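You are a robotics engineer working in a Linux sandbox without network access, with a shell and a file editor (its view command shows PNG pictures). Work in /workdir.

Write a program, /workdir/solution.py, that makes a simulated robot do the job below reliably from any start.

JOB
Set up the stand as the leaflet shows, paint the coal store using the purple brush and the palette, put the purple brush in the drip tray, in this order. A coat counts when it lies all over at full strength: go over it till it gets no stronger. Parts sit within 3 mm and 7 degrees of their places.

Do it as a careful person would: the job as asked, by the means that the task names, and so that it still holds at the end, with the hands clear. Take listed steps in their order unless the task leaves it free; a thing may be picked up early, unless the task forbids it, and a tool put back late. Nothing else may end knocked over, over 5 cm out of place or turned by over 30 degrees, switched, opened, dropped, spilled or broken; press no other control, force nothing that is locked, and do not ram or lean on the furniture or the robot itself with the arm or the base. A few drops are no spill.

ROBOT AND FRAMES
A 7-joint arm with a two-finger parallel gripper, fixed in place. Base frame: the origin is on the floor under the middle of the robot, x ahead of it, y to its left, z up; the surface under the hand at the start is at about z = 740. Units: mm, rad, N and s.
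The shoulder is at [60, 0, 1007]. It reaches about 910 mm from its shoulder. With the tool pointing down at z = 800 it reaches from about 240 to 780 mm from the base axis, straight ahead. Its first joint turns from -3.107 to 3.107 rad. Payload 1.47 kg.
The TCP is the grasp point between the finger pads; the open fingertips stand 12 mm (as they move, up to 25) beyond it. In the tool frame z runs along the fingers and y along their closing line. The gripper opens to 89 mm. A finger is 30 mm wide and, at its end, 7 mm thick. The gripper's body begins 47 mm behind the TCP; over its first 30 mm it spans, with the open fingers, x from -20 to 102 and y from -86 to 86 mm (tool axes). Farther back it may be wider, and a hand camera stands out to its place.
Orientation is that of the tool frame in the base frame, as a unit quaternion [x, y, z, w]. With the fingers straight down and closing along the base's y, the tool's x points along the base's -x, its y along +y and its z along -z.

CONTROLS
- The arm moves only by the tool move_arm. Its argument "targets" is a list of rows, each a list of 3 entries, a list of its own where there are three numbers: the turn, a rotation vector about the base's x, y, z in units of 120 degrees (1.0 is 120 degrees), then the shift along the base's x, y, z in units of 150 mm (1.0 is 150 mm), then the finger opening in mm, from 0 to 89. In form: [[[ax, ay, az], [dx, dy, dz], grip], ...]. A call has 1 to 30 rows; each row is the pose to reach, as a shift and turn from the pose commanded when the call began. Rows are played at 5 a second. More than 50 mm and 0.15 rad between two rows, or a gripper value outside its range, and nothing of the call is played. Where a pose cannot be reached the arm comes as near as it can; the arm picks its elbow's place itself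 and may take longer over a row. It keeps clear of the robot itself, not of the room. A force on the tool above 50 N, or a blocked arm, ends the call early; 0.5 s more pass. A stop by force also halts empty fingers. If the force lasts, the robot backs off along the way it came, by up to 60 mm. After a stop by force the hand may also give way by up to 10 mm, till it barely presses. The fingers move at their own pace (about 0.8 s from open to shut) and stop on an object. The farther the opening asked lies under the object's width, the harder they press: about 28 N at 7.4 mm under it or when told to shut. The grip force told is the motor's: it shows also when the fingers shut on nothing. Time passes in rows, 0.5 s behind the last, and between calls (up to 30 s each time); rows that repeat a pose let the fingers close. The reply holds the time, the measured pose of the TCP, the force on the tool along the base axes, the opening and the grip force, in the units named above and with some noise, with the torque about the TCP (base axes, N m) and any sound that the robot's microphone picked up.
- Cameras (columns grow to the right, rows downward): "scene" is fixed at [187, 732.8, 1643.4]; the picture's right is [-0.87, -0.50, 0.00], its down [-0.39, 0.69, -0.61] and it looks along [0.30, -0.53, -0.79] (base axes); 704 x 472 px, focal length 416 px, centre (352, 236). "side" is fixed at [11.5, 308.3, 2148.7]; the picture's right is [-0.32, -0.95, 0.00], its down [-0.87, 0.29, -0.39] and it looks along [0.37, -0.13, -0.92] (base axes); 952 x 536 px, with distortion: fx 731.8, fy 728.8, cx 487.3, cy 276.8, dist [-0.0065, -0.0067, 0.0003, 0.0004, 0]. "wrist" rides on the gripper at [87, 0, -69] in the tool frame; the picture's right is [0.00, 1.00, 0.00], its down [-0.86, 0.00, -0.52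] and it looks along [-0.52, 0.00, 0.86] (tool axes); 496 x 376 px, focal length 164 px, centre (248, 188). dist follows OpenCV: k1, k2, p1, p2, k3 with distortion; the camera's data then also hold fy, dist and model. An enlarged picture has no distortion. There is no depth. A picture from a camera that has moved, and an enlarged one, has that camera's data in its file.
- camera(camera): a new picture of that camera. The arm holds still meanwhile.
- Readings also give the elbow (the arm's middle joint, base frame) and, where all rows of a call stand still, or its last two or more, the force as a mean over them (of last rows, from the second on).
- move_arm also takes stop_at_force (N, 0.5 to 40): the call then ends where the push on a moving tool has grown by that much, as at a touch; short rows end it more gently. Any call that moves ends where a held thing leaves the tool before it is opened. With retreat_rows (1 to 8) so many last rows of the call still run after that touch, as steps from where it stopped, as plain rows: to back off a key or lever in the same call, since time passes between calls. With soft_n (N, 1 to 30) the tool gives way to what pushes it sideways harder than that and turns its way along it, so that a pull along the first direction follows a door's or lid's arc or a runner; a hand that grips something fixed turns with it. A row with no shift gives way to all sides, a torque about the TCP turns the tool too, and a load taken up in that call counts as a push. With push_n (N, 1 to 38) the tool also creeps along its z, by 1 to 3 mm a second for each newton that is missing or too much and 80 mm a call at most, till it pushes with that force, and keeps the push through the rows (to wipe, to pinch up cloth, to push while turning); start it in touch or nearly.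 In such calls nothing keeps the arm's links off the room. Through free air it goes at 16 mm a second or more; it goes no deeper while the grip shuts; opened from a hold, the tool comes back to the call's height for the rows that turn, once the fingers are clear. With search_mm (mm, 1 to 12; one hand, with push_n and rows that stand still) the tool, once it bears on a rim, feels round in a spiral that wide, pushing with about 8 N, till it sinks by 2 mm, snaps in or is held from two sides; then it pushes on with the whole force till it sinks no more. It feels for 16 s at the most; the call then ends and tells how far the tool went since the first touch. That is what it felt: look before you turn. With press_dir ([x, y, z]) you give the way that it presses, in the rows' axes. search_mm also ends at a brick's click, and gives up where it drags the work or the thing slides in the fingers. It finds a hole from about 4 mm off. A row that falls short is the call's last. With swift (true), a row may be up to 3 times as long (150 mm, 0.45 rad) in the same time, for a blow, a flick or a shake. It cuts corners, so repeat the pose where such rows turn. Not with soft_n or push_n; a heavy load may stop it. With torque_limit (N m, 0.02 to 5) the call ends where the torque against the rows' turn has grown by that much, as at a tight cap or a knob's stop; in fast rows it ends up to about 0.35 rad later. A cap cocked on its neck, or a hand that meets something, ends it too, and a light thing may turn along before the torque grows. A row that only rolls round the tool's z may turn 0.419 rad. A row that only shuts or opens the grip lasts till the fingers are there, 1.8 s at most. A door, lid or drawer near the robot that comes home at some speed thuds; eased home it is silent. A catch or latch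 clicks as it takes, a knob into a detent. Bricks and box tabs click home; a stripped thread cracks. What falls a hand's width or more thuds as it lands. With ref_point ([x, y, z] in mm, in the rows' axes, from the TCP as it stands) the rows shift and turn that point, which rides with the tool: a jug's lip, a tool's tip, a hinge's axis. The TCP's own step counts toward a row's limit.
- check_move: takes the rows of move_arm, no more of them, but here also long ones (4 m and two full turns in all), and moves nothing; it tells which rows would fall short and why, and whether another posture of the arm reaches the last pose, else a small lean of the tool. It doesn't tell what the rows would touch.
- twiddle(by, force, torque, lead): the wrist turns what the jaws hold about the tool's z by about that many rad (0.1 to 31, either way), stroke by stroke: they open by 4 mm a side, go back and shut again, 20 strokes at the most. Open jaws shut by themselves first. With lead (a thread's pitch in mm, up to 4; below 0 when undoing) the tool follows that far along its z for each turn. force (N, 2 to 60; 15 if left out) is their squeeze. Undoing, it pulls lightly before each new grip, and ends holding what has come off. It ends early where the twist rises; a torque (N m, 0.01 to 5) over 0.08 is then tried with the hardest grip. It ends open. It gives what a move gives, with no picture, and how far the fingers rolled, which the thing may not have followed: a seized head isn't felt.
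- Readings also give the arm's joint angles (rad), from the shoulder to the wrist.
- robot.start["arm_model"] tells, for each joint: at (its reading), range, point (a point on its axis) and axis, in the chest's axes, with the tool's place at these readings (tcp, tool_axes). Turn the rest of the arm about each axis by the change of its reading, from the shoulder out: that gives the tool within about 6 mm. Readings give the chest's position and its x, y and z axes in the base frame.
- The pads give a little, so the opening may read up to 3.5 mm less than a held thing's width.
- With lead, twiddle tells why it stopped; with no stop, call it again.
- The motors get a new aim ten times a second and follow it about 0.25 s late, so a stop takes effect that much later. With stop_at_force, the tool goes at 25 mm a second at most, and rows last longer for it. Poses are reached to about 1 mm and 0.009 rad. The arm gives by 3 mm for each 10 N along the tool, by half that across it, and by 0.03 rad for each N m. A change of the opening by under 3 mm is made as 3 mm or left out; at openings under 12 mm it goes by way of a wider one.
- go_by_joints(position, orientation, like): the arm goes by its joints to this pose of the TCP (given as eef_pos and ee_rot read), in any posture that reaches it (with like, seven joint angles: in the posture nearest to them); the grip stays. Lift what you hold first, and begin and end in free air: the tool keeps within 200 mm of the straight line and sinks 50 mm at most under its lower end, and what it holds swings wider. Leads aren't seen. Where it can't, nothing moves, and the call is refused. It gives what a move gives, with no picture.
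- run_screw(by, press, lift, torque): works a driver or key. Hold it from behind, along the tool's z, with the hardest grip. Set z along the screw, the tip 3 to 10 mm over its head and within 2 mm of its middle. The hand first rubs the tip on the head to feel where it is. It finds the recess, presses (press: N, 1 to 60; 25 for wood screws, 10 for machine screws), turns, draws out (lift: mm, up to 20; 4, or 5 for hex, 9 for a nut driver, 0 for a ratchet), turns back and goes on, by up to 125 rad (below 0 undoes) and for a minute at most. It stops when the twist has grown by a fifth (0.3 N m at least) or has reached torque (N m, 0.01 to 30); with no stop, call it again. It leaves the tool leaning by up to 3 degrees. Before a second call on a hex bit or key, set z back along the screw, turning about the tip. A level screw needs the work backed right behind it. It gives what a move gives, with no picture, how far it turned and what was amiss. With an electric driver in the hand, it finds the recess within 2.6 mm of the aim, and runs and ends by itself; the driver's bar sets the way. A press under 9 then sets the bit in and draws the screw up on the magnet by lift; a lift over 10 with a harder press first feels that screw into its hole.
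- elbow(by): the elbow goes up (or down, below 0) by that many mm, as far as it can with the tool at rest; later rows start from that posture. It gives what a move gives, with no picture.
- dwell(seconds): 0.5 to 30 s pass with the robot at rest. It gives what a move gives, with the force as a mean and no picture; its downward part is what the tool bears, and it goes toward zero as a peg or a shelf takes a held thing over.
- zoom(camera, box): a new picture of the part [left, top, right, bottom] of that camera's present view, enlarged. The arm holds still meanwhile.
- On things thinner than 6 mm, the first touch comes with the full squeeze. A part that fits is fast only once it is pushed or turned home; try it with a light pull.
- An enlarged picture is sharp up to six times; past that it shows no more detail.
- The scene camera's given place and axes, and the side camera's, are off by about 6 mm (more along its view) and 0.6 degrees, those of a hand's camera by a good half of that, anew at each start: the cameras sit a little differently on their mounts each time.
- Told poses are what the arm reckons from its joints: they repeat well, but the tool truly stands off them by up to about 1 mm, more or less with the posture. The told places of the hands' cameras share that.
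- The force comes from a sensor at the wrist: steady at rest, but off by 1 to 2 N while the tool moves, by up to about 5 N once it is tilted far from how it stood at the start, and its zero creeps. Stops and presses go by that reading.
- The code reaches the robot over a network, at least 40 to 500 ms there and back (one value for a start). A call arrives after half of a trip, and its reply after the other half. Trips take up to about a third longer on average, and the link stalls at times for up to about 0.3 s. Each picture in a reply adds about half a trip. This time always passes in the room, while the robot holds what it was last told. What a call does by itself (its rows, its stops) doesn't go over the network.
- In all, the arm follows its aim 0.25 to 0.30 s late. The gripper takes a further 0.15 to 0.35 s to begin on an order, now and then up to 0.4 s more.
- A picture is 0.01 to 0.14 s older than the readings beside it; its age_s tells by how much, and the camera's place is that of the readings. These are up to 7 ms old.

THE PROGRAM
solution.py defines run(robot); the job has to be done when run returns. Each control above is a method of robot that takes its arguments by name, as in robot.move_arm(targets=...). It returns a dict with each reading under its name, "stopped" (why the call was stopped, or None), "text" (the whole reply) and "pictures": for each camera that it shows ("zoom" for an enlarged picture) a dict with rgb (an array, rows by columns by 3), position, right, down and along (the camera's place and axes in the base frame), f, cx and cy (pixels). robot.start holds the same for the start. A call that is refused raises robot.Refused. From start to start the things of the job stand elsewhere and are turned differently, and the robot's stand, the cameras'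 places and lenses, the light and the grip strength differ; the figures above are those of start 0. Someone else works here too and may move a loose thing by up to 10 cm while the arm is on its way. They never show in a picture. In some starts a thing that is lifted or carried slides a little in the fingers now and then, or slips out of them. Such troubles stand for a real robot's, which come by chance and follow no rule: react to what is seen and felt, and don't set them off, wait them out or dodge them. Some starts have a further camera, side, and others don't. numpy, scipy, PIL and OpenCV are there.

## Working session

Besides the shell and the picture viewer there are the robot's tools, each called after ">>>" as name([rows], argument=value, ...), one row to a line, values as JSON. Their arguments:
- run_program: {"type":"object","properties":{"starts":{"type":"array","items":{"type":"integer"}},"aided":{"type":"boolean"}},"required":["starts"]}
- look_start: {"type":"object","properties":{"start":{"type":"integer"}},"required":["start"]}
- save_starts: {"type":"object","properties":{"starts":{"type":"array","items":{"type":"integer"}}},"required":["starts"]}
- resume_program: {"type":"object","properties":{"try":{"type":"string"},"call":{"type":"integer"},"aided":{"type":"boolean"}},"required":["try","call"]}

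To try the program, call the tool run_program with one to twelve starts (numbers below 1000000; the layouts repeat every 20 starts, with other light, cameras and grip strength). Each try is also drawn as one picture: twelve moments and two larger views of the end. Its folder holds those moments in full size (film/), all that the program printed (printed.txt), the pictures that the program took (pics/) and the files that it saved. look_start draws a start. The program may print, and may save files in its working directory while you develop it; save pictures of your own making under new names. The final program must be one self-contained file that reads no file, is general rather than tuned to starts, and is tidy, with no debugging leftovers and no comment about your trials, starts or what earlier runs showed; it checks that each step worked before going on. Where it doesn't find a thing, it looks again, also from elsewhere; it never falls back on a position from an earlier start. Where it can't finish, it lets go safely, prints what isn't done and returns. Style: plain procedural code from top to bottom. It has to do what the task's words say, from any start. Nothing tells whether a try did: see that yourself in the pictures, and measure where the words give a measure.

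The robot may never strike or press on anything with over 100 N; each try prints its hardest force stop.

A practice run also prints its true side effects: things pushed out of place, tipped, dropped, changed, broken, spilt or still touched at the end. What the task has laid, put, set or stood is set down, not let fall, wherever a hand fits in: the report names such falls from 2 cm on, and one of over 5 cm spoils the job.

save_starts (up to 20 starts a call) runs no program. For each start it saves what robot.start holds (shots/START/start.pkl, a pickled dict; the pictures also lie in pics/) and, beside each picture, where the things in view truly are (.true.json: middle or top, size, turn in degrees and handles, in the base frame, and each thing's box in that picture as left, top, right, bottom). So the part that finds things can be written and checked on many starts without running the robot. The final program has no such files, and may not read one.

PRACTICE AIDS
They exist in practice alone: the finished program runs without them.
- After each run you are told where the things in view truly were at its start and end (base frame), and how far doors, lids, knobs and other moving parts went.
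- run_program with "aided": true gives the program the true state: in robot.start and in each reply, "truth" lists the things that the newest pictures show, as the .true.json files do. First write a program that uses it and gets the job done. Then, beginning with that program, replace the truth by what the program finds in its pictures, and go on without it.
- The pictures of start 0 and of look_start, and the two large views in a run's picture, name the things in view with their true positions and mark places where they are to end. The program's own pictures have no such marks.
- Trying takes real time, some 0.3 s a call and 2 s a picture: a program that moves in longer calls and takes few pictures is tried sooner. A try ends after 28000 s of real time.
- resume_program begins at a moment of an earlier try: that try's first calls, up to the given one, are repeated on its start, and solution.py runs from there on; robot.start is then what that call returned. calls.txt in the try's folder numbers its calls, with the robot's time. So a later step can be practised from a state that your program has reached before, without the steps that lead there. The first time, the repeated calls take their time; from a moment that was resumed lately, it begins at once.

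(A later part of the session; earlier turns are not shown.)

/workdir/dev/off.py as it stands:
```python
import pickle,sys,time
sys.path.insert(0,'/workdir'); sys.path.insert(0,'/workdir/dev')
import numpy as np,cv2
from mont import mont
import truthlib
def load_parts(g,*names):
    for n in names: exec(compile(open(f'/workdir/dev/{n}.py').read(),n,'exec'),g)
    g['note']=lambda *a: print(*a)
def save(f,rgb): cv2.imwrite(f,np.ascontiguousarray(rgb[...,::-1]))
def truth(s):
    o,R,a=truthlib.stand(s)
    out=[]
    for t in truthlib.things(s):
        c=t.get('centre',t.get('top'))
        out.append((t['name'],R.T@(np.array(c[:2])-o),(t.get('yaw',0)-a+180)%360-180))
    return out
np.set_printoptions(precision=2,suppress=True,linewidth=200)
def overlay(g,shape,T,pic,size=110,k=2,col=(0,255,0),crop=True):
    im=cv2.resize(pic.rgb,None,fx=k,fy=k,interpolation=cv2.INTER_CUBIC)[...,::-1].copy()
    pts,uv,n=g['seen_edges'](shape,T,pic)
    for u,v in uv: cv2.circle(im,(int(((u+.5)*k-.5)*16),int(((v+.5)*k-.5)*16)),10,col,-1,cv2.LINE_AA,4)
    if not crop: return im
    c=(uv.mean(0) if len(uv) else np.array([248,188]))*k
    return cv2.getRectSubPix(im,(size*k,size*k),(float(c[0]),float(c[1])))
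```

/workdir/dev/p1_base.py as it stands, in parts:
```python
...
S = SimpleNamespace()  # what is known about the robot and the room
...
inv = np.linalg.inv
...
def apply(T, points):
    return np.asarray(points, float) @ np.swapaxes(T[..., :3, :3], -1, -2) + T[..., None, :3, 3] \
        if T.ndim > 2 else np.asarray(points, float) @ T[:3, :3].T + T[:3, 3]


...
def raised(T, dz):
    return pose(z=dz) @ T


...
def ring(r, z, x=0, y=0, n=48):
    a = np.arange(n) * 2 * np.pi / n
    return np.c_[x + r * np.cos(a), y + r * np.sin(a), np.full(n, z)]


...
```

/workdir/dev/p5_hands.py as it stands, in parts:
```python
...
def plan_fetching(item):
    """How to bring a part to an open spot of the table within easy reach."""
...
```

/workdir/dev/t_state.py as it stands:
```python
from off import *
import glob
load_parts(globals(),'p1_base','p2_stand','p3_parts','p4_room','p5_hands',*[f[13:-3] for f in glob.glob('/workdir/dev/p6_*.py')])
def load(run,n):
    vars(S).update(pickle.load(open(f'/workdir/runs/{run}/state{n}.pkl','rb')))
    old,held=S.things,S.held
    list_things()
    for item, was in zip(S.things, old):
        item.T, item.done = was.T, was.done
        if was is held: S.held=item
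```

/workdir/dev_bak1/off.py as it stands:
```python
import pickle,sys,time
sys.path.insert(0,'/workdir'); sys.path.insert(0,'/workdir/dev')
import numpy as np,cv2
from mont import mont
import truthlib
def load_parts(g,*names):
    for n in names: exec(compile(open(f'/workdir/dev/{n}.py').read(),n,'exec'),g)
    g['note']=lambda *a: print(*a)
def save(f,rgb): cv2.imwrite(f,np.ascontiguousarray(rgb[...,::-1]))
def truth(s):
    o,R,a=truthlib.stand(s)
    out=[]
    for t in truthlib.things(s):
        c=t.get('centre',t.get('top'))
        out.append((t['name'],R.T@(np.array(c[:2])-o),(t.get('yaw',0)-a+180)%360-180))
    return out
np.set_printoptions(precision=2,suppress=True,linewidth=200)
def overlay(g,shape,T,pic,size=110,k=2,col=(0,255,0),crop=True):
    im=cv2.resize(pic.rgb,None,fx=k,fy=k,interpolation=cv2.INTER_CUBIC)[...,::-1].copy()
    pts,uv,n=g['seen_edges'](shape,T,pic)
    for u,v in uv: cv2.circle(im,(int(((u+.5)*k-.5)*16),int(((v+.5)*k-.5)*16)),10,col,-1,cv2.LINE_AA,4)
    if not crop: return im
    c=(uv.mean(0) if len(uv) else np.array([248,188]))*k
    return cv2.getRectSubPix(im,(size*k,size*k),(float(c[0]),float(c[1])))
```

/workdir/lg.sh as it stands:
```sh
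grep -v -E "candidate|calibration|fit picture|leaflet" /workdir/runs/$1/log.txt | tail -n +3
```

```bash
cd /workdir; for s in 1 3 18; do echo "=== $s"; sh lg.sh 024_start$s | grep -v -E "pressed|free |here" | sed -n '/CHECKPOINT.*coal store/,$p' | cut -c1-200 | head -48; done
```

```text
=== 1
[517.5] CHECKPOINT 278 coal store
[523.9] travel 22 rows, height 72.05 joints [ 0.02  0.38 -0.12  2.07 -0.49  0.62 -1.52] planned [-0.06  0.38 -0.03  2.06 -0.55  0.65 -1.49]
[523.9] confirm coal store 0.68 [-0.25  0.43  0.22] [0.   0.   0.01]
[523.9] tape? [-1.2   0.06 -1.68]
[523.9] plan coal store 0.7 tilt 0.0 at [-0. -0. 45.] width 60 place [  0. -44.  63.] 0.0
[530.0] travel 15 rows, height 87.6 joints [-0.02  0.72 -0.13  1.36  0.1   1.06 -0.84] planned [-0.11  0.72 -0.    1.37 -0.    1.05 -0.78]
[530.0] confirm coal store 0.79 [-0.19  0.37 -0.18] [0.   0.   0.09]
[531.6] confirm coal store 0.68 [-0.03 -0.18  0.14] [0.   0.   0.03]
[536.4] gripped 59.1 21.7 [0.0, 0.0, 0.0]
[541.2] travel 18 rows, height 135.3 joints [ 0.61  0.18 -0.23  2.07  0.05  0.9   1.13] planned [0.39 0.17 0.   2.07 0.   0.9  1.17]
[541.2] hold 0.59 [0.72 0.71 0.63 0.54 0.48 0.51 0.48] [ 0.16 -0.02 -1.96] [ 0.09 -1.14  0.1 ] 59.1
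[549.5] seating [0. 0. 0.] [-0.07  0.06  2.32] [-0.    0.19 -0.5 ]
[551.7] travel 7 rows, height 153.1 joints [ 0.61  0.17 -0.22  2.08  0.03  0.88  1.15] planned [ 0.4   0.17 -0.    2.08 -0.02  0.88  1.19]
[551.7] hold 0.72 [0.73 0.73 0.56 0.39 0.47 0.44 0.5 ] [ 0.03  0.03 -0.12] [-0.03 -0.06  0.02] 59.1
[559.8] seating [0. 0. 0.] [-0.08 -0.06  2.47] [0.16 0.09 0.27]
[561.9] travel 7 rows, height 153.2 joints [ 0.59  0.18 -0.21  2.08  0.04  0.89  1.14] planned [ 0.4   0.17 -0.    2.08 -0.02  0.88  1.19]
[561.9] hold 0.74 [0.73 0.59 0.37 0.47 0.48 0.41 0.42] [-0.07 -0.02  0.03] [-0.   -0.07 -0.07] 59.1
[570.1] seating [1.6 0.  0. ] [-0.29  0.33  2.24] [-0.13  0.53 -0.14]
[572.3] travel 7 rows, height 153.4 joints [ 0.59  0.17 -0.21  2.08  0.02  0.88  1.16] planned [ 0.4   0.17 -0.    2.08 -0.02  0.88  1.19]
[572.3] hold 0.71 [0.74 0.75 0.46 0.49 0.46 0.4  0.54] [-0.    0.02 -0.01] [-0.03 -0.03 -0.08] 59.1
[580.5] seating [0.8  1.39 0.  ] [-1.26  1.29  2.06] [-0.21 -0.21 -0.09]
[582.7] travel 7 rows, height 153.1 joints [ 0.58  0.17 -0.2   2.09  0.03  0.87  1.15] planned [ 0.4   0.17 -0.    2.08 -0.02  0.88  1.19]
[582.7] hold 0.72 [0.71 0.72 0.4  0.47 0.47 0.47 0.4 ] [ 0.15  0.02 -0.13] [-0.03  0.05 -0.  ] 59.1
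[590.8] seating [-0.8   1.39  0.  ] [-1.39 -0.23  2.52] [-0.22  0.01 -0.12]
[593.0] travel 7 rows, height 153.1 joints [ 0.58  0.17 -0.19  2.09  0.02  0.88  1.16] planned [ 0.4   0.17 -0.    2.08 -0.02  0.88  1.19]
[593.0] hold 0.7 [0.7  0.69 0.39 0.45 0.42 0.45 0.42] [-0.11  0.02  0.12] [-0.01 -0.02 -0.02] 59.1
[601.2] seating [-1.6  0.   0. ] [-0.97 -0.79  2.72] [ 0.24  0.09 -0.43]
[603.3] travel 7 rows, height 153.3 joints [ 0.57  0.18 -0.18  2.08  0.01  0.88  1.16] planned [ 0.4   0.17 -0.    2.08 -0.02  0.88  1.19]
[603.3] hold 0.68 [0.68 0.67 0.31 0.53 0.52 0.45 0.44] [-0.06  0.04 -0.02] [-0.06 -0.05  0.01] 59.1
[606.4] seating [-0.8  -1.39  0.  ] [ 0.48 -1.65  6.03] [-0.35 -0.08  0.38]
[608.1] travel 5 rows, height 141.7 joints [ 0.57  0.17 -0.18  2.09  0.01  0.88  1.17] planned [ 0.4   0.17 -0.    2.09 -0.02  0.88  1.19]
[608.1] hold 0.75 [0.73 0.72 0.52 0.47 0.43 0.43 0.46] [ 0.11 -0.06 -0.04] [ 0.06  0.03 -0.02] 59.1
[616.4] seating [ 0.8  -1.39  0.  ] [ 0.94 -0.06  2.3 ] [0.03 0.02 0.4 ]
[618.6] travel 7 rows, height 153.0 joints [ 0.56  0.17 -0.17  2.09  0.01  0.88  1.17] planned [ 0.4   0.17 -0.    2.08 -0.02  0.88  1.19]
[618.6] hold 0.71 [0.71 0.71 0.31 0.52 0.54 0.47 0.44] [-0.11  0.01  0.06] [-0.   -0.03 -0.07] 59.1
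[624.1] seating [3. 0. 0.] [2.15 1.64 6.02] [-0.08  0.    0.04]
[625.9] travel 5 rows, height 141.7 joints [ 0.56  0.17 -0.17  2.08  0.01  0.88  1.17] planned [ 0.4   0.17 -0.    2.08 -0.02  0.88  1.2 ]
[625.9] hold 0.75 [0.75 0.75 0.46 0.46 0.51 0.42 0.45] [ 0.04  0.01 -0.04] [-0.02  0.04 -0.04] 59.1
[634.1] seating [2.12 2.12 0.  ] [0.48 4.04 4.89] [ 0.31 -0.37 -0.09]
[635.8] travel 5 rows, height 140.8 joints [ 0.55  0.17 -0.16  2.09  0.01  0.88  1.17] planned [ 0.4   0.17 -0.    2.08 -0.02  0.88  1.2 ]
[635.8] hold 0.75 [0.75 0.75 0.51 0.43 0.54 0.47 0.48] [-0.08 -0.01  0.07] [ 0.   -0.04 -0.03] 59.1
[639.1] seating [0. 3. 0.] [-2.31  2.53  6.88] [0.04 0.3  0.22]
[640.8] travel 5 rows, height 142.6 joints [ 0.55  0.17 -0.16  2.08  0.01  0.89  1.17] planned [ 0.4   0.17 -0.    2.08 -0.02  0.88  1.2 ]
[640.8] hold 0.77 [0.76 0.75 0.5  0.47 0.45 0.51 0.44] [ 0.04  0.05 -0.04] [-0.07  0.02  0.1 ] 59.1
[646.6] seating [-2.12  2.12  0.  ] [-3.61  0.58  5.61] [ 0.   -0.08  0.08]
[648.3] travel 5 rows, height 141.5 joints [ 0.54  0.17 -0.15  2.09  0.01  0.88  1.18] planned [ 0.4   0.17 -0.    2.09 -0.02  0.88  1.19]
[648.3] hold 0.77 [0.76 0.76 0.54 0.54 0.53 0.48 0.44] [ 0.01 -0.02  0.02] [ 0.01  0.03 -0.08] 59.1
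[651.5] seating [-3.  0.  0.] [-1.82 -2.63  5.98] [0.03 0.15 0.09]
=== 3
[540.8] CHECKPOINT 286 coal store
[547.9] travel 26 rows, height 73.17 joints [ 0.21  0.72 -0.05  1.45  0.34  1.2   0.8 ] planned [0.16 0.72 0.02 1.45 0.3  1.19 0.82]
[547.9] confirm coal store 0.54 [ 0.32 -0.02 -0.5 ] [0.   0.   0.26]
[547.9] tape? [-1.09  0.09 -1.64]
[547.9] plan coal store 0.82 tilt 0.0 at [ 0.  0. 45.] width 60 place [ -0. -44.  63.] 0.0
[552.7] travel 8 rows, height 73.4 joints [ 0.4   0.96 -0.07  0.95  0.07  1.23  0.77] planned [ 0.36  0.96 -0.    0.95  0.    1.23  0.8 ]
[552.7] confirm coal store 0.68 [ 0.17 -0.57 -0.51] [ 0.    0.   -0.54]
[554.4] confirm coal store 0.62 [ 0.06 -0.18  0.32] [ 0.    0.   -0.08]
[559.6] gripped 59.2 27.5 [0.1, 0.3, 0.1]
[567.9] travel 31 rows, height 134.1 joints [ 0.36  0.41  0.5   1.8  -0.23  0.99 -1.4 ] planned [ 0.8   0.36 -0.    1.81 -0.    0.97 -1.56]
[567.9] hold 0.45 [0.61 0.46 0.34 0.46 0.3  0.45 0.42] [-0.08 -0.04 -1.64] [-0.06 -1.47  0.16] 59.2
[576.2] seating [0. 0. 0.] [ 0.45 -0.16  2.27] [-0.02 -0.21 -0.08]
[578.4] travel 7 rows, height 152.5 joints [ 0.34  0.42  0.51  1.8  -0.22  0.99 -1.43] planned [ 0.79  0.36  0.    1.81  0.03  0.97 -1.59]
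[578.4] hold 0.63 [0.68 0.65 0.39 0.39 0.43 0.38 0.38] [ 0.06  0.04 -0.05] [-0.01  0.02 -0.13] 59.2
[586.8] seating [0. 0. 0.] [0.03 0.09 2.69] [ 0.02  0.06 -0.1 ]
[588.9] travel 7 rows, height 152.8 joints [ 0.33  0.41  0.52  1.81 -0.21  0.98 -1.42] planned [ 0.79  0.37  0.    1.81  0.03  0.97 -1.59]
[588.9] hold 0.68 [0.68 0.67 0.47 0.46 0.38 0.39 0.59] [ 0.06 -0.04 -0.  ] [-0.01  0.04  0.07] 59.2
[597.4] seating [1.6 0.  0. ] [1.05 1.35 2.72] [-0.08  0.05 -0.15]
[599.5] travel 7 rows, height 152.5 joints [ 0.34  0.41  0.52  1.8  -0.21  0.99 -1.42] planned [ 0.79  0.37  0.    1.81  0.03  0.97 -1.59]
[599.5] hold 0.66 [0.65 0.66 0.46 0.37 0.39 0.4  0.4 ] [-0.06  0.03  0.  ] [-0.02 -0.04 -0.06] 59.2
[608.1] seating [0.8  1.39 0.  ] [-0.37  1.1   2.83] [-0.43 -0.26  0.42]
[610.2] travel 7 rows, height 152.7 joints [ 0.34  0.42  0.52  1.8  -0.22  0.99 -1.42] planned [ 0.79  0.37  0.    1.81  0.03  0.97 -1.59]
[610.2] hold 0.65 [0.64 0.65 0.39 0.39 0.45 0.44 0.48] [ 0.05  0.05 -0.04] [-0.03  0.02 -0.09] 59.2
[618.4] seating [-0.8   1.39  0.  ] [-1.39  0.53  2.72] [ 0.31 -0.45 -0.07]
[620.6] travel 7 rows, height 152.4 joints [ 0.33  0.42  0.52  1.8  -0.22  0.99 -1.42] planned [ 0.79  0.37  0.    1.81  0.03  0.97 -1.58]
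[620.6] hold 0.67 [0.67 0.66 0.46 0.44 0.42 0.41 0.44] [-0.01 -0.02  0.03] [ 0.    0.01 -0.01] 59.2
[628.9] seating [-1.6  0.   0. ] [-0.92 -1.21  2.46] [0.09 0.09 0.06]
[631.1] travel 7 rows, height 152.6 joints [ 0.33  0.42  0.52  1.8  -0.22  0.99 -1.42] planned [ 0.79  0.37  0.    1.81  0.03  0.97 -1.58]
[631.1] hold 0.64 [0.64 0.64 0.46 0.37 0.43 0.45 0.53] [-0.01 -0.01  0.02] [-0.01 -0.01  0.02] 59.2
[639.5] seating [-0.8  -1.39  0.  ] [ 1.16 -1.39  2.36] [-0.01  0.04 -0.28]
[641.7] travel 7 rows, height 152.5 joints [ 0.33  0.42  0.53  1.8  -0.22  0.99 -1.42] planned [ 0.79  0.37  0.    1.81  0.03  0.97 -1.58]
[641.7] hold 0.64 [0.64 0.64 0.44 0.36 0.39 0.42 0.45] [-0.01 -0.01  0.  ] [-0.01 -0.01  0.  ] 59.2
[650.0] seating [ 0.8  -1.39  0.  ] [ 2.01 -0.18  2.62] [-0.11 -0.02  0.25]
[652.2] travel 7 rows, height 152.5 joints [ 0.33  0.42  0.53  1.8  -0.22  0.99 -1.42] planned [ 0.79  0.37  0.    1.81  0.03  0.97 -1.58]
[652.2] hold 0.66 [0.66 0.66 0.44 0.33 0.35 0.41 0.41] [-0.    0.04 -0.01] [-0.01  0.02  0.08] 59.2
[660.6] seating [3. 0. 0.] [2.09 1.11 2.63] [-0.17 -0.15 -0.1 ]
[662.8] travel 7 rows, height 152.6 joints [ 0.33  0.42  0.53  1.8  -0.23  0.99 -1.42] planned [ 0.79  0.37  0.    1.81  0.03  0.97 -1.58]
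[662.8] hold 0.68 [0.67 0.67 0.5  0.41 0.39 0.38 0.39] [-0.02  0.    0.02] [ 0.02 -0.01 -0.11] 59.2
[668.5] seating [2.12 2.12 0.  ] [0.08 3.67 5.17] [-0.08 -0.12  0.04]
[670.2] travel 5 rows, height 140.2 joints [ 0.32  0.41  0.53  1.81 -0.22  0.98 -1.42] planned [ 0.79  0.37  0.    1.81  0.03  0.97 -1.58]
[670.2] hold 0.69 [0.67 0.68 0.5  0.45 0.32 0.44 0.44] [-0.03 -0.03 -0.02] [-0.01 -0.02  0.09] 59.2
[676.0] seating [0. 3. 0.] [-2.47  2.56  6.39] [ 0.3   0.14 -0.2 ]
[677.7] travel 5 rows, height 141.4 joints [ 0.32  0.42  0.54  1.79 -0.22  1.   -1.42] planned [ 0.79  0.37  0.    1.81  0.03  0.97 -1.59]
[677.7] hold 0.64 [0.65 0.64 0.49 0.36 0.42 0.37 0.3 ] [ 0.05 -0.01 -0.02] [0.01 0.03 0.01] 59.2
[686.1] seating [-2.12  2.12  0.  ] [-3.39 -0.92  4.83] [-0.21  0.21  0.21]
[687.8] travel 5 rows, height 140.1 joints [ 0.32  0.42  0.54  1.8  -0.23  0.99 -1.41] planned [ 0.79  0.37  0.    1.81  0.03  0.97 -1.58]
[687.8] hold 0.67 [0.65 0.66 0.45 0.41 0.41 0.42 0.61] [-0.01 -0.02  0.01] [-0.   -0.01 -0.  ] 59.2
[698.8] seating [-3.  0.  0.] [-1.75 -1.54  2.23] [ 0.05 -0.43 -0.07]
=== 18
[565.1] CHECKPOINT 320 coal store
[570.0] travel 18 rows, height 116.66 joints [ 0.51  0.67  0.17  1.4  -0.32  1.38 -0.54] planned [ 0.64  0.67 -0.01  1.4  -0.21  1.36 -0.6 ]
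[570.0] confirm coal store 0.82 [-0.25 -0.09  0.28] [0.   0.   0.06]
[570.0] tape? [-1.31  0.13 -1.62]
[570.0] plan coal store 2.64 tilt 15.0 at [-0.  0. 45.] width 60 place [ -0. -44.  63.] 0.0
[574.9] travel 9 rows, height 107.91 joints [ 0.31  0.56  0.11  1.71 -0.03  0.62 -0.15] planned [ 0.4   0.56  0.01  1.71  0.07  0.62 -0.21]
[574.9] confirm coal store 0.83 [-0.09 -0.55  0.19] [0.   0.   0.08]
[576.6] confirm coal store 0.8 [-0.03 -0.04 -0.  ] [0. 0. 0.]
[581.8] gripped 59.2 24.5 [-0.3, -0.3, -0.6]
[587.3] travel 20 rows, height 165.1 joints [ 0.79  0.07  0.01  2.22 -0.34  0.89  1.81] planned [ 0.8   0.07 -0.    2.21 -0.33  0.89  1.8 ]
[587.3] hold 0.72 [0.73 0.73 0.78 0.64 0.5  0.54 0.57] [-0.23  0.   -0.14] [-0.01 -0.27  0.07] 59.2
[596.0] seating [0. 0. 0.] [0.34 0.51 0.65] [-0.11 -0.05  0.24]
[600.4] seated 0.74 [-0.13  0.11  0.25] [-0.12  0.11  0.34] or 0.65 [ 2.46 -0.35  2.56] [ 0.01 -1.69  0.24]
[602.0]       TRUTH coal store [  0.81 -43.55  97.  ] yaw -179.94 tilt 0 foot [803.0, 871.0]
[605.5] travel 10 rows, height 177.2 joints [ 0.79 -0.51 -0.08  2.76 -0.05  0.9   1.54] planned [ 0.71 -0.51  0.    2.76 -0.    0.89  1.5 ]
[605.5] tape? [-1.82  0.58 -0.05]
[605.5] TROUBLE the taped gable is not at the front
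[611.0] travel 3 rows, height 147.2 joints [ 0.77 -0.51 -0.06  2.76 -0.04  0.89  1.53] planned [ 0.71 -0.51  0.    2.76 -0.    0.89  1.5 ]
[611.0] confirm coal store 0.76 [-0.07 -0.41 -0.04] [-0.    0.    0.35]
[611.0] tape? [-1.92  0.64 -0.11]
[611.0] plan coal store 1.01 tilt 0.0 at [ 0.  0. 45.] width 60 place [ -0. -44.  63.] 0.0
[615.9] travel 8 rows, height 162.1 joints [ 0.79  0.04 -0.1   2.18  0.02  0.93  1.45] planned [0.69 0.03 0.   2.18 0.01 0.93 1.46]
[615.9] confirm coal store 0.71 [ 0.02 -0.56  0.42] [-0.   -0.   -0.32]
[617.7] confirm coal store 0.57 [-0.17  0.1   0.11] [-0.   -0.   -0.04]
[623.2] gripped 59.2 27.4 [-0.4, -0.5, 2.7]
[631.2] travel 30 rows, height 154.1 joints [ 0.64  0.06  0.05  2.21 -0.01  0.87 -1.67] planned [ 0.69  0.06 -0.    2.21 -0.    0.87 -1.67]
[631.2] hold 0.54 [0.68 0.59 0.57 0.4  0.45 0.29 0.46] [ 0.15 -0.06 -1.6 ] [ 0.17 -0.81  0.17] 59.2
[639.9] seating [0. 0. 0.] [ 0.07 -0.34  4.1 ] [-0.16 -0.11 -0.18]
[642.1] travel 7 rows, height 155.9 joints [ 0.63  0.07  0.06  2.21  0.01  0.87 -1.69] planned [ 0.69  0.06  0.    2.22  0.02  0.86 -1.69]
[642.1] hold 0.59 [0.66 0.69 0.48 0.43 0.46 0.43 0.57] [-1.05 -0.06  1.37] [ 0.06 -0.43 -0.23] 59.2
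[650.6] seating [0. 0. 0.] [ 0.62 -0.11  2.94] [-0.2  -0.28 -0.53]
[652.8] travel 7 rows, height 155.8 joints [ 0.62  0.06  0.07  2.22  0.02  0.86 -1.69] planned [ 0.68  0.06  0.    2.21  0.03  0.87 -1.7 ]
[652.8] hold 0.72 [0.72 0.71 0.51 0.47 0.42 0.43 0.56] [-0.39  0.12  0.28] [ 0.01 -0.1  -0.08] 59.2
[661.4] seating [1.6 0.  0. ] [1.28 0.8  2.99] [0.1  0.11 0.1 ]
[663.5] travel 7 rows, height 156.1 joints [ 0.6   0.06  0.08  2.21  0.03  0.87 -1.7 ] planned [ 0.68  0.06  0.    2.21  0.03  0.87 -1.7 ]
[663.5] hold 0.67 [0.68 0.68 0.46 0.56 0.46 0.5  0.41] [ 0.11 -0.06  0.01] [ 0.03  0.05 -0.12] 59.2
[672.1] seating [0.8  1.39 0.  ] [-0.02  1.3   2.39] [-0.03 -0.5  -0.26]
[674.3] travel 7 rows, height 155.7 joints [ 0.59  0.06  0.09  2.21  0.02  0.87 -1.69] planned [ 0.68  0.06  0.    2.21  0.03  0.87 -1.69]
[674.3] hold 0.73 [0.71 0.7  0.52 0.48 0.45 0.43 0.46] [-0.09  0.08 -0.  ] [-0.02 -0.02  0.13] 59.2
[682.9] seating [-0.8   1.39  0.  ] [-1.05  0.24  2.28] [ 0.03 -0.01 -0.16]
[685.1] travel 7 rows, height 156.1 joints [ 0.58  0.06  0.1   2.22  0.02  0.87 -1.69] planned [ 0.68  0.06  0.    2.21  0.03  0.87 -1.7 ]
[685.1] hold 0.71 [0.7  0.71 0.44 0.47 0.49 0.44 0.44] [ 0.05 -0.02 -0.01] [ 0.01  0.02 -0.02] 59.2
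[693.7] seating [-1.6  0.   0. ] [-0.57  0.12  2.46] [ 0.25 -0.27 -0.32]
[695.9] travel 7 rows, height 156.0 joints [ 0.57  0.06  0.11  2.22  0.01  0.86 -1.69] planned [ 0.68  0.06  0.    2.21  0.03  0.87 -1.7 ]
[695.9] hold 0.75 [0.71 0.73 0.45 0.55 0.51 0.4  0.46] [-0.03  0.    0.02] [ 0.03 -0.01 -0.09] 59.2
[704.4] seating [-0.8  -1.39  0.  ] [ 0.68 -1.59  2.78] [ 0.18 -0.17 -0.04]
[706.5] travel 7 rows, height 156.0 joints [ 0.56  0.06  0.12  2.22  0.02  0.86 -1.69] planned [ 0.68  0.06  0.    2.22  0.03  0.87 -1.69]
[706.5] hold 0.72 [0.7  0.67 0.48 0.51 0.48 0.41 0.42] [-0.16  0.02  0.02] [-0.02 -0.08  0.06] 59.2
```

```bash
cd /workdir; ls runs/024_start1 | grep jpg | grep store | head -8; ls runs/024_start18 | grep jpg | grep store | head -8; cat dev/t_shape.py
```

```text
fit060_coal_store.jpg
fit061_coal_store.jpg
fit062_coal_store.jpg
fit063_coal_store.jpg
fit064_coal_store.jpg
fit065_coal_store.jpg
fit066_coal_store.jpg
fit067_coal_store.jpg
fit060_coal_store.jpg
fit061_coal_store.jpg
fit062_coal_store.jpg
fit063_coal_store.jpg
fit064_coal_store.jpg
fit065_coal_store.jpg
fit066_coal_store.jpg
fit067_coal_store.jpg
from off import *
import glob
from scipy.spatial import cKDTree
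load_parts(globals(),'p1_base','p2_stand','p3_parts')
def bevel(w,d,z0,z1,c0,c1):
    return np.vstack([oblong(w-2*c0,d-2*c0,z0),block(w,d,z0+c0,z1-c1),oblong(w-2*c1,d-2*c1,z1)])
M={
'pot':(dict(c0=1.5,r=17,z1=44,r2=16,z2=48,r3=13,z3=52,rc=13,c1=1.5,top=70),
   lambda c0,r,z1,r2,z2,r3,z3,rc,c1,top: make_shape([turned((r-c0,0),(r,c0),(r,z1),(r2,z2),(r3,z3)),turned((rc,z3),(rc,top-c1),(rc-c1,top))])),
'cup':(dict(r0=12.5,r1=15,top=26,ri=13.9), lambda r0,r1,top,ri: make_shape([turned((r0,0),(r1,top))],[ring(ri,top)])),
'beaker':(dict(c0=1,r=22,top=48,ri=19,c1=0.5), lambda c0,r,top,ri,c1: make_shape([turned((r-c0,0),(r,c0),(r,top-c1),(r-c1,top))],[ring(ri,top)])),
'sponge':(dict(w=20,d=32,top=30,c0=1.5,c1=1.5), lambda w,d,top,c0,c1: make_shape([bevel(w,d,0,top,c0,c1)])),
'handle':(dict(c0=1.5,r=17,z1=45,r1=16,top=48,p=12,pt=57,c1=1.5), lambda c0,r,z1,r1,top,p,pt,c1: make_shape([turned((r-c0,0),(r,c0),(r,z1),(r1,top)),np.vstack([block(p,p,top,pt-c1),oblong(p-2*c1,p-2*c1,pt)])],step=1.5)),
'palette':(dict(w=42,d=52,top=16,c0=1.5,r=12.9,zb=18), lambda w,d,top,c0,r,zb: make_shape([np.vstack([oblong(w-2*c0,d-2*c0,0),block(w,d,c0,top)])],[ring(r,zb)])),
'cradle':(dict(w=54,d=68,top=14,wi=47.4,di=61.4,h=13,zf=10), lambda w,d,top,wi,di,h,zf: make_shape([block(w,d,0,top)],[oblong(wi,di,top),oblong(h,h,zf)])),
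'store':(dict(w0=46,d0=58,z0=7,w=44,d=57,we=49,de=60,ze=50.3,zr=67.4), lambda w0,d0,z0,w,d,we,de,ze,zr: make_shape([block(w0,d0,0,z0),block(w,d,z0,ze),np.vstack([oblong(we,de,ze),oblong(.2,de,zr)])])),
}
def groups(key):
    G=[]
    for run in sorted(glob.glob('/workdir/runs/01[2-9]_*')):
        ds=[pickle.load(open(f,'rb')) for f in sorted(glob.glob(run+'/fit*.pkl'))]
        for a,b,c in zip(ds,ds[1:],ds[2:]):
            if key in a['name'] and a['name']==b['name']==c['name'] and not a['held'] and not b['held'] and c['held']:
                T=b['T'].copy(); T[2,3]=b['stand'][2,3]; G.append([T,[a['pic'],b['pic']],0])
                if key!='sponge': G.append([b['T']@pose(z=0),[c['pic']],1]); G[-1][0][:3,3]=c['T'][:3,3]; G[-1][0][:3,:3]=pose(rz=bearing(c['T'][:,0]))[:3,:3]
    return G
if __name__=='__main__':
  for key in sys.argv[1:]:
    p0,f=M[key]; names=list(p0); p=np.array(list(p0.values()),float); P0=p.copy(); G=groups(key)
    for reach in (3,3,2,2,2,2):
        sh=f(*p); tree=cKDTree(sh.edges[:,:3]); D=[]
        for k in range(len(p)):
            e=f(*(p+0.01*np.eye(len(p))[k])).edges[:,:3]; d,i=cKDTree(e).query(sh.edges[:,:3]); D.append(np.where(d[:,None]<0.03,e[i]-sh.edges[:,:3],0))
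        rows=[];off=[];W=[]
        for g,(T,pics,held) in enumerate(G):
            for pic in pics:
                pts,uv,n=seen_edges(sh,T,pic); o,w=edge_offsets(pic,uv,n,reach); loc=apply(inv(T),pts); i=tree.query(loc)[1]
                J=np.zeros((len(pts),len(p)+4*len(G)))
                for k in range(len(p)): J[:,k]=((project(pic,apply(T,loc+D[k][i]))-uv)*n).sum(1)/0.01
                for k,dx in enumerate([pose(x=.01),pose(y=.01),pose(z=.01),pose(rz=.01)]): J[:,len(p)+4*g+k]=((project(pic,apply(T@dx,loc))-uv)*n).sum(1)/0.01
                rows.append(J);off.append(o);W.append(w)
        J=np.vstack(rows);off=np.concatenate(off);W=np.concatenate(W)
        pri=np.r_[[2000 if n in('top','pt') else 20 for n in names],np.concatenate([[1,1,1 if h else 300,1 if key in('sponge','handle','palette','cradle','store') else 1e6] for _,_,h in G])]
        x0=np.r_[p-P0,np.concatenate([[0,0,0 if h else T[2,3]-740,0] for T,_,h in G])]; dx=np.zeros(J.shape[1])
        for _ in range(8):
            w=W/(1+((off-J@dx)/(0.3*reach))**2); dx=np.linalg.solve(J.T*w@J+np.diag(pri),J.T*w@off-pri*x0)
        p=p+dx[:len(p)]
        for g in range(len(G)): a=dx[len(p)+4*g:][:4]; G[g][0]=G[g][0]@pose(*a[:3],rz=a[3])
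    print(key,len(G),{n:round(v,2) for n,v in zip(names,p)},'share',np.mean(W*(abs(off-J@dx)<1.2)).round(2),'z',np.array([T[2,3]-740 for T,_,h in G if not h]))
    sh=f(*p); mont([overlay(globals(),sh,T,pic,crop=False) for T,pics,h in G[-4:] for pic in pics[-1:]],f'/workdir/sv/shape_{key}.png',2,992)
```

```bash
cd /workdir; for s in 5; do echo "=== $s"; sh lg.sh 024_start$s | grep -v -E "free |here" | sed -n '/CHECKPOINT.*beaker/,$p' | cut -c1-200 | head -48; done;  for s in 11; do echo "=== $s"; sh lg.sh 024_start$s | grep -v -E "free |here" | sed -n '/CHECKPOINT.*red pot/,$p' | cut -c1-200 | head -28; done;  for s in 15; do echo "=== $s"; sh lg.sh 024_start$s | grep -v -E "free |here" | tail -32 | cut -c1-200; done
```

```text
=== 5
[452.1] CHECKPOINT 278 beaker
[452.1] plan beaker 1.16 tilt 0.0 at [-0.  0. 38.] width 44 place [-62. -32.  12.] -60.0
[458.8] travel 19 rows, height 90.0 joints [ 0.68  0.43  0.41  1.9  -0.22  0.85 -0.38] planned [ 1.05  0.4  -0.    1.9  -0.    0.85 -0.53]
[458.8] confirm beaker 0.97 [-0.85  0.58  0.17] [0. 0. 0.]
[460.8] confirm beaker 0.95 [ 0.   -0.14  0.11] [0. 0. 0.]
[465.0] gripped 44.0 20.0 [0.4, -0.5, 0.2]
[468.0] TROUBLE the beaker slipped out of the fingers
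[494.5] TROUBLE the beaker was not found
[524.6] TROUBLE the beaker was not found
[556.6] TROUBLE the beaker was not found
[587.8] TROUBLE the beaker was not found
[593.0] GAVE UP the beaker was not found
=== 11
[136.8] CHECKPOINT 72 red pot
[136.8] plan red pot 10.42 tilt 45.0 at [  3.11 -11.59  44.22] width 34 place [-300. -120.    0.] 120.0
[145.7] travel 13 rows, height 123.2 joints [ 0.95  1.15 -0.24  0.87 -0.47  0.53  1.  ] planned [ 0.88  1.15 -0.08  0.85 -0.68  0.57  1.08]
[145.7] confirm red pot 0.95 [ 0.03 -0.28  0.21] [0. 0. 0.]
[148.1] confirm red pot 0.71 [ 0.01  0.12 -0.  ] [0. 0. 0.]
[152.2] TROUBLE the hand met something
[156.2] plan red pot 10.42 tilt 45.0 at [  3.11 -11.59  44.22] width 34 place [-300. -120.    0.] 120.0
[163.1] travel 6 rows, height 125.5 joints [ 0.96  1.15 -0.25  0.89 -0.47  0.51  1.  ] planned [ 0.88  1.15 -0.08  0.86 -0.68  0.57  1.08]
[163.1] confirm red pot 0.95 [ 0.28  0.21 -0.19] [0. 0. 0.]
[165.3] confirm red pot 0.67 [-0.19 -0.28  0.07] [0. 0. 0.]
[169.5] TROUBLE the hand met something
[173.4] plan red pot 10.42 tilt 45.0 at [  3.11 -11.59  44.22] width 34 place [-300. -120.    0.] 120.0
[180.4] travel 6 rows, height 125.3 joints [ 0.96  1.15 -0.25  0.89 -0.46  0.51  1.  ] planned [ 0.88  1.15 -0.08  0.86 -0.68  0.57  1.08]
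[180.4] confirm red pot 0.94 [-0.02  0.26 -0.15] [0. 0. 0.]
[182.7] confirm red pot 0.9 [-0.11 -0.03  0.03] [0. 0. 0.]
[186.8] TROUBLE the hand met something
[190.7] plan red pot 10.42 tilt 45.0 at [  3.11 -11.59  44.22] width 34 place [-300. -120.    0.] 120.0
[198.2] travel 6 rows, height 125.7 joints [ 0.97  1.16 -0.27  0.88 -0.45  0.52  1.  ] planned [ 0.88  1.15 -0.08  0.85 -0.68  0.57  1.08]
[198.2] confirm red pot 0.95 [ 0.21 -0.16 -0.08] [0. 0. 0.]
[200.4] confirm red pot 0.93 [-0.01 -0.03 -0.1 ] [0. 0. 0.]
[204.6] TROUBLE the hand met something
[208.5] plan red pot 10.42 tilt 45.0 at [  3.11 -11.59  44.22] width 34 place [-300. -120.    0.] 120.0
[216.1] travel 6 rows, height 126.2 joints [ 0.97  1.15 -0.27  0.89 -0.45  0.51  1.  ] planned [ 0.88  1.15 -0.08  0.86 -0.68  0.57  1.08]
[216.1] confirm red pot 0.95 [-0.34 -0.19  0.71] [0. 0. 0.]
[218.3] confirm red pot 0.61 [ 0.65  0.51 -0.58] [0. 0. 0.]
[222.5] TROUBLE the hand met something
[226.5] GAVE UP the hand met something
=== 15
[334.0] travel 21 rows, height 107.1 joints [-0.02  0.56  0.    1.63  0.    0.95 -0.54] planned [-0.02  0.56  0.    1.63  0.    0.95 -0.54]
[334.0] confirm thimble cup 0.71 [0.28 1.08 0.09] [ 0.  0. -0.]
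[337.3] confirm thimble cup 0.6 [-0.03 -0.05 -0.38] [ 0.  0. -0.]
[342.0] gripped 29.2 27.5 [0.0, -0.1, -0.2]
[349.2] travel 24 rows, height 94.5 joints [ 0.64  0.72  0.17  1.41 -0.14  1.02  0.05] planned [ 0.76  0.71 -0.    1.42 -0.    1.01 -0.02]
[349.2] hold 0.54 [0.73 0.75 0.3  0.18 0.21 0.26 0.39] [-0.96 -0.5   0.48] [0.24 1.53 0.  ] 29.2
[355.4]   pressed 10.3 [-1.0, -0.5, 1.3] [-0.61, -0.61, 0.65] None
[358.1]   pressed 0.1 [0.1, 0.0, 3.2] [-0.51, -0.33, 2.77] None
[358.1] seating [0. 0. 0.] [-0.3  -1.05 -0.38] [ 0.13 -0.12  0.17]
[361.9] seated 0.81 [-0.13 -0.21  0.11] [-0.28  0.26 -0.  ] or 0.87 [-0.26 -0.32  0.07] [-0.46  0.55 -0.  ]
[363.5]       TRUTH thimble cup [177.81  60.81  12.83] yaw 138.03 tilt 0 foot [740.0, 766.0]
[363.5]       TRUTH thimble cup [-125.5    -9.34   26.83] yaw 45.03 tilt 0 foot [754.0, 780.0]
[363.5] CHECKPOINT 210 thimble cup
[363.5] plan thimble cup 7.23 tilt 30.0 at [-0.    0.   39.16] width 29 place [-126.  -56.   14.] -75.0
[363.5] plan thimble cup 5.35 tilt 30.0 at [10.39  6.   39.16] width 29 place [-260. -100.    0.] 140.0
[372.9] travel 19 rows, height 92.0 joints [ 0.6   1.12 -0.31  0.83 -0.2   0.94  1.12] planned [ 0.49  1.1  -0.04  0.81 -0.48  0.98  1.22]
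[372.9] confirm thimble cup 0.71 [-0.1   1.59 -0.15] [ 0.  0. -0.]
[376.2] confirm thimble cup 0.71 [ 0.17 -0.04  0.06] [ 0.  0. -0.]
[380.4] gripped 29.2 24.9 [0.0, -0.3, 0.4]
[387.0] travel 22 rows, height 99.5 joints [ 1.03  1.11 -0.44  0.77  0.12  1.76  2.57] planned [ 0.86  1.07 -0.01  0.77 -0.22  1.77  2.7 ]
[387.0] hold 0.46 [0.7  0.61 0.47 0.45 0.35 0.26 0.23] [ 0.03 -0.31 -2.04] [-0.11 -1.63 -0.24] 28.9
[393.3]   pressed 10.0 [0.3, -0.4, 2.9] [0.76, 0.07, 0.63] None
[396.1]   pressed 0.0 [0.0, -0.9, 4.3] [0.24, -0.58, 3.19] None
[396.1] seating [0. 0. 0.] [-0.4   0.79  0.11] [ 0.23  0.12 -0.05]
[400.2] seated 0.74 [-0.07 -0.18 -0.12] [ 0.02 -0.07 -0.  ] or 0.97 [-0.37  0.48  1.5 ] [ 0.4   1.83 -0.  ]
[401.9]       TRUTH thimble cup [-125.48  -56.01   26.83] yaw 67.03 tilt 0 foot [754.0, 780.0]
[401.9]       TRUTH thimble cup [-125.5    -9.34   26.83] yaw 45.03 tilt 0 foot [754.0, 780.0]
[401.9] TROUBLE the thimble cup does not sit in its place
[405.6] plan thimble cup 2.26 tilt 0.0 at [-0.    0.   34.72] width 29 place [-126.  -56.   14.] -75.0
[414.9] plan thimble cup 2.26 tilt 0.0 at [-0.    0.   34.72] width 29 place [-126.  -56.   14.] -75.0
[424.5] plan thimble cup 2.26 tilt 0.0 at [-0.    0.   34.72] width 29 place [-126.  -56.   14.] -75.0
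[433.4] plan thimble cup 2.26 tilt 0.0 at [-0.    0.   34.72] width 29 place [-126.  -56.   14.] -75.0
```

```bash
cd /workdir; grep -n "" runs/024_start5/calls.txt | sed -n '278,292p' | cut -c1-260; ls runs/024_start5/pics | tail -100 | head -12; ls runs/024_start5/film; ls runs/024_start11/film runs/024_start11/*.jpg
```

```text
278:278 452.1 s dwell
279:279 454.2 s move_arm
280:280 458.8 s move_arm
281:281 458.9 s zoom
282:282 460.8 s move_arm
283:283 460.9 s zoom
284:284 463.4 s move_arm
285:285 465.0 s move_arm
286:286 468.0 s move_arm
287:287 469.4 s move_arm
288:288 471.2 s move_arm
289:289 472.8 s move_arm
290:290 474.9 s move_arm
291:291 477.4 s go_by_joints
292:292 478.4 s dwell
404_zoom.json
404_zoom.png
405_zoom.json
405_zoom.png
413_zoom.json
413_zoom.png
414_zoom.json
414_zoom.png
415_zoom.json
415_zoom.png
416_zoom.json
416_zoom.png
00_0s.png
01_26s.png
02_81s.png
03_104s.png
04_135s.png
05_173s.png
06_209s.png
07_263s.png
08_330s.png
09_410s.png
10_505s.png
11_594s.png
runs/024_start11/fit001_brown_pot.jpg
runs/024_start11/fit002_brown_pot.jpg
runs/024_start11/fit003_brown_pot.jpg
runs/024_start11/fit004_stand.jpg
runs/024_start11/fit005_brown_pot.jpg
runs/024_start11/fit006_red_pot.jpg
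runs/024_start11/fit007_red_pot.jpg
runs/024_start11/fit008_red_pot.jpg
runs/024_start11/fit009_red_pot.jpg
runs/024_start11/fit010_red_pot.jpg
runs/024_start11/fit011_red_pot.jpg
runs/024_start11/fit012_red_pot.jpg
runs/024_start11/fit013_red_pot.jpg
runs/024_start11/fit014_red_pot.jpg
runs/024_start11/fit015_red_pot.jpg

runs/024_start11/film:
00_0s.png
01_13s.png
02_32s.png
03_43s.png
04_59s.png
05_100s.png
06_118s.png
07_132s.png
08_161s.png
09_180s.png
10_216s.png
11_229s.png
```

View /workdir/runs/024_start5/film.png

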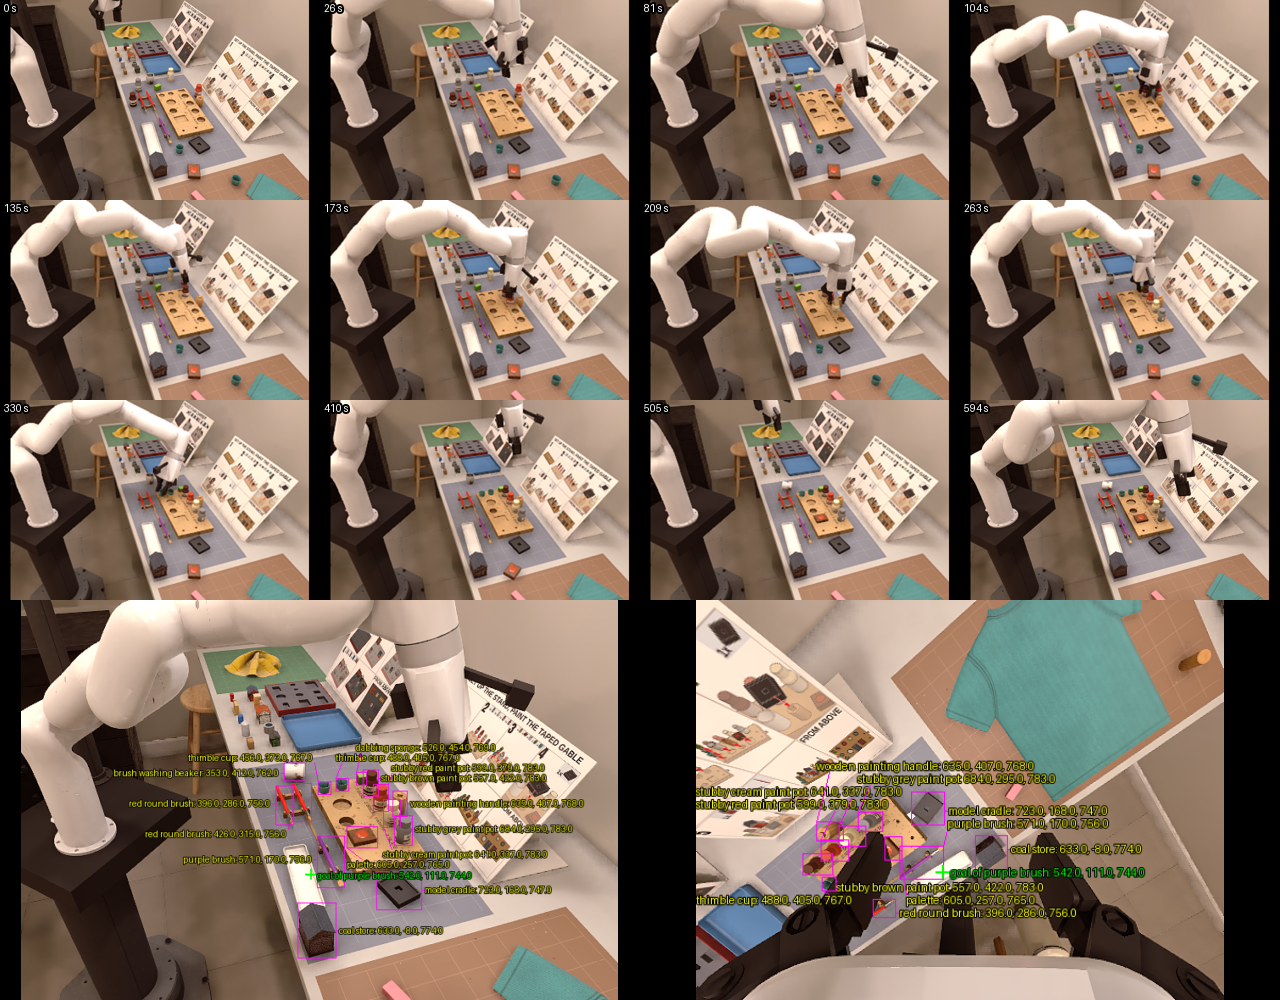

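View /workdir/runs/024_start11/film.png

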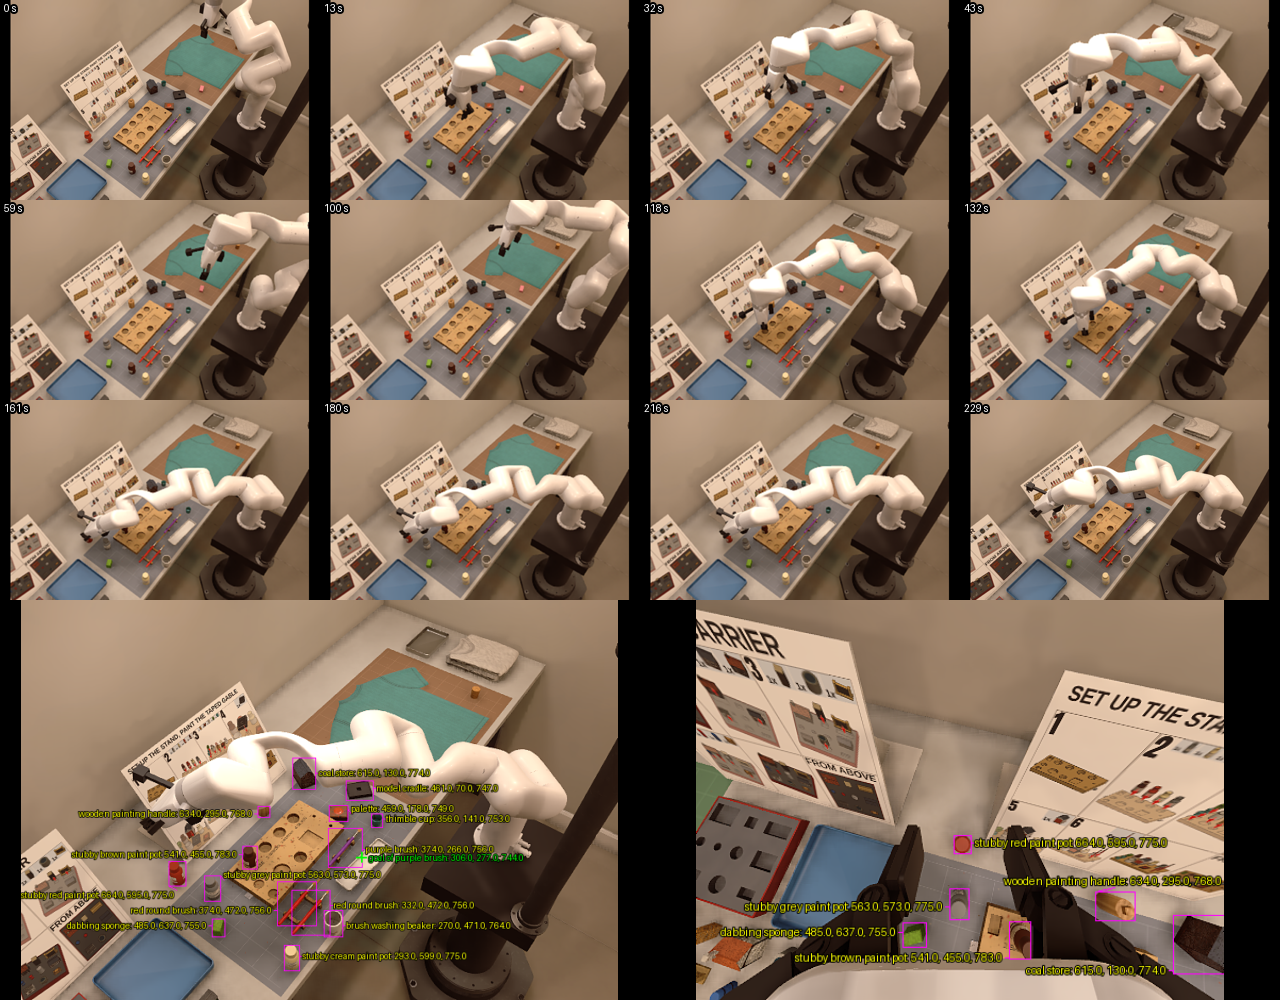

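```bash
cd /workdir/dev; cat > t_x.py <<'EOF'
from t_state import *
load('024_start11',72)
note=lambda *a:print(*a)
red,grey=S.parts[1],S.parts[3]
w=plan_fetching(red)
tool=red.T@w.grip
for dz in (0,5,10,15,20):
    P=apply(inv(raised(tool,dz))@grey.T,ring(13,70))
    print(dz,P[P[:,0].argmax()],P[P[:,2].argmin()],P[P[:,2].argmax()])
EOF
python3 t_x.py; sed -n 72,90p ../runs/024_start11/calls.txt; cd ..; python3 - <<'EOF'
from PIL import Image
im=Image.open('/workdir/runs/024_start5/film/11_594s.png'); print(im.size)
import glob
fs=['/workdir/runs/024_start5/film/02_81s.png','/workdir/runs/024_start5/film/09_410s.png','/workdir/runs/024_start5/film/11_594s.png','/workdir/runs/024_start5/film/04_135s.png']
out=Image.new('RGB',(1400,1000))
for i,(f,b) in enumerate(zip(fs,[(380,30,660,230),(330,0,610,200),(400,50,680,250),(300,50,580,250)])):
    out.paste(Image.open(f).crop(b).resize((700,500),Image.LANCZOS),((i%2)*700,(i//2)*500))
out.save('/workdir/tmp_m.png')
EOF
```

```text
plan red pot 10.420465277417865 tilt 45.00000000000001 at [  3.11 -11.59  44.22] width 34 place [-300. -120.    0.] 119.99999999999999
0 [-40.37  -2.57 -76.14] [-58.75  -2.57 -94.53] [-40.37  -2.57 -76.14]
5 [-43.9   -2.57 -72.61] [-62.29  -2.57 -90.99] [-43.9   -2.57 -72.61]
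10 [-47.44  -2.57 -69.07] [-65.82  -2.57 -87.46] [-47.44  -2.57 -69.07]
15 [-50.97  -2.57 -65.54] [-69.36  -2.57 -83.92] [-50.97  -2.57 -65.54]
20 [-54.51  -2.57 -62.  ] [-72.89  -2.57 -80.39] [-54.51  -2.57 -62.  ]
72 136.8 s dwell
73 142.0 s move_arm
74 145.7 s move_arm
75 146.0 s zoom
76 148.1 s move_arm
77 148.4 s zoom
78 152.2 s move_arm
79 154.1 s move_arm
80 156.2 s move_arm
81 160.7 s move_arm
82 163.1 s move_arm
83 163.4 s zoom
84 165.3 s move_arm
85 165.6 s zoom
86 169.5 s move_arm
87 171.4 s move_arm
88 173.4 s move_arm
89 178.1 s move_arm
90 180.4 s move_arm
(640, 400)
```

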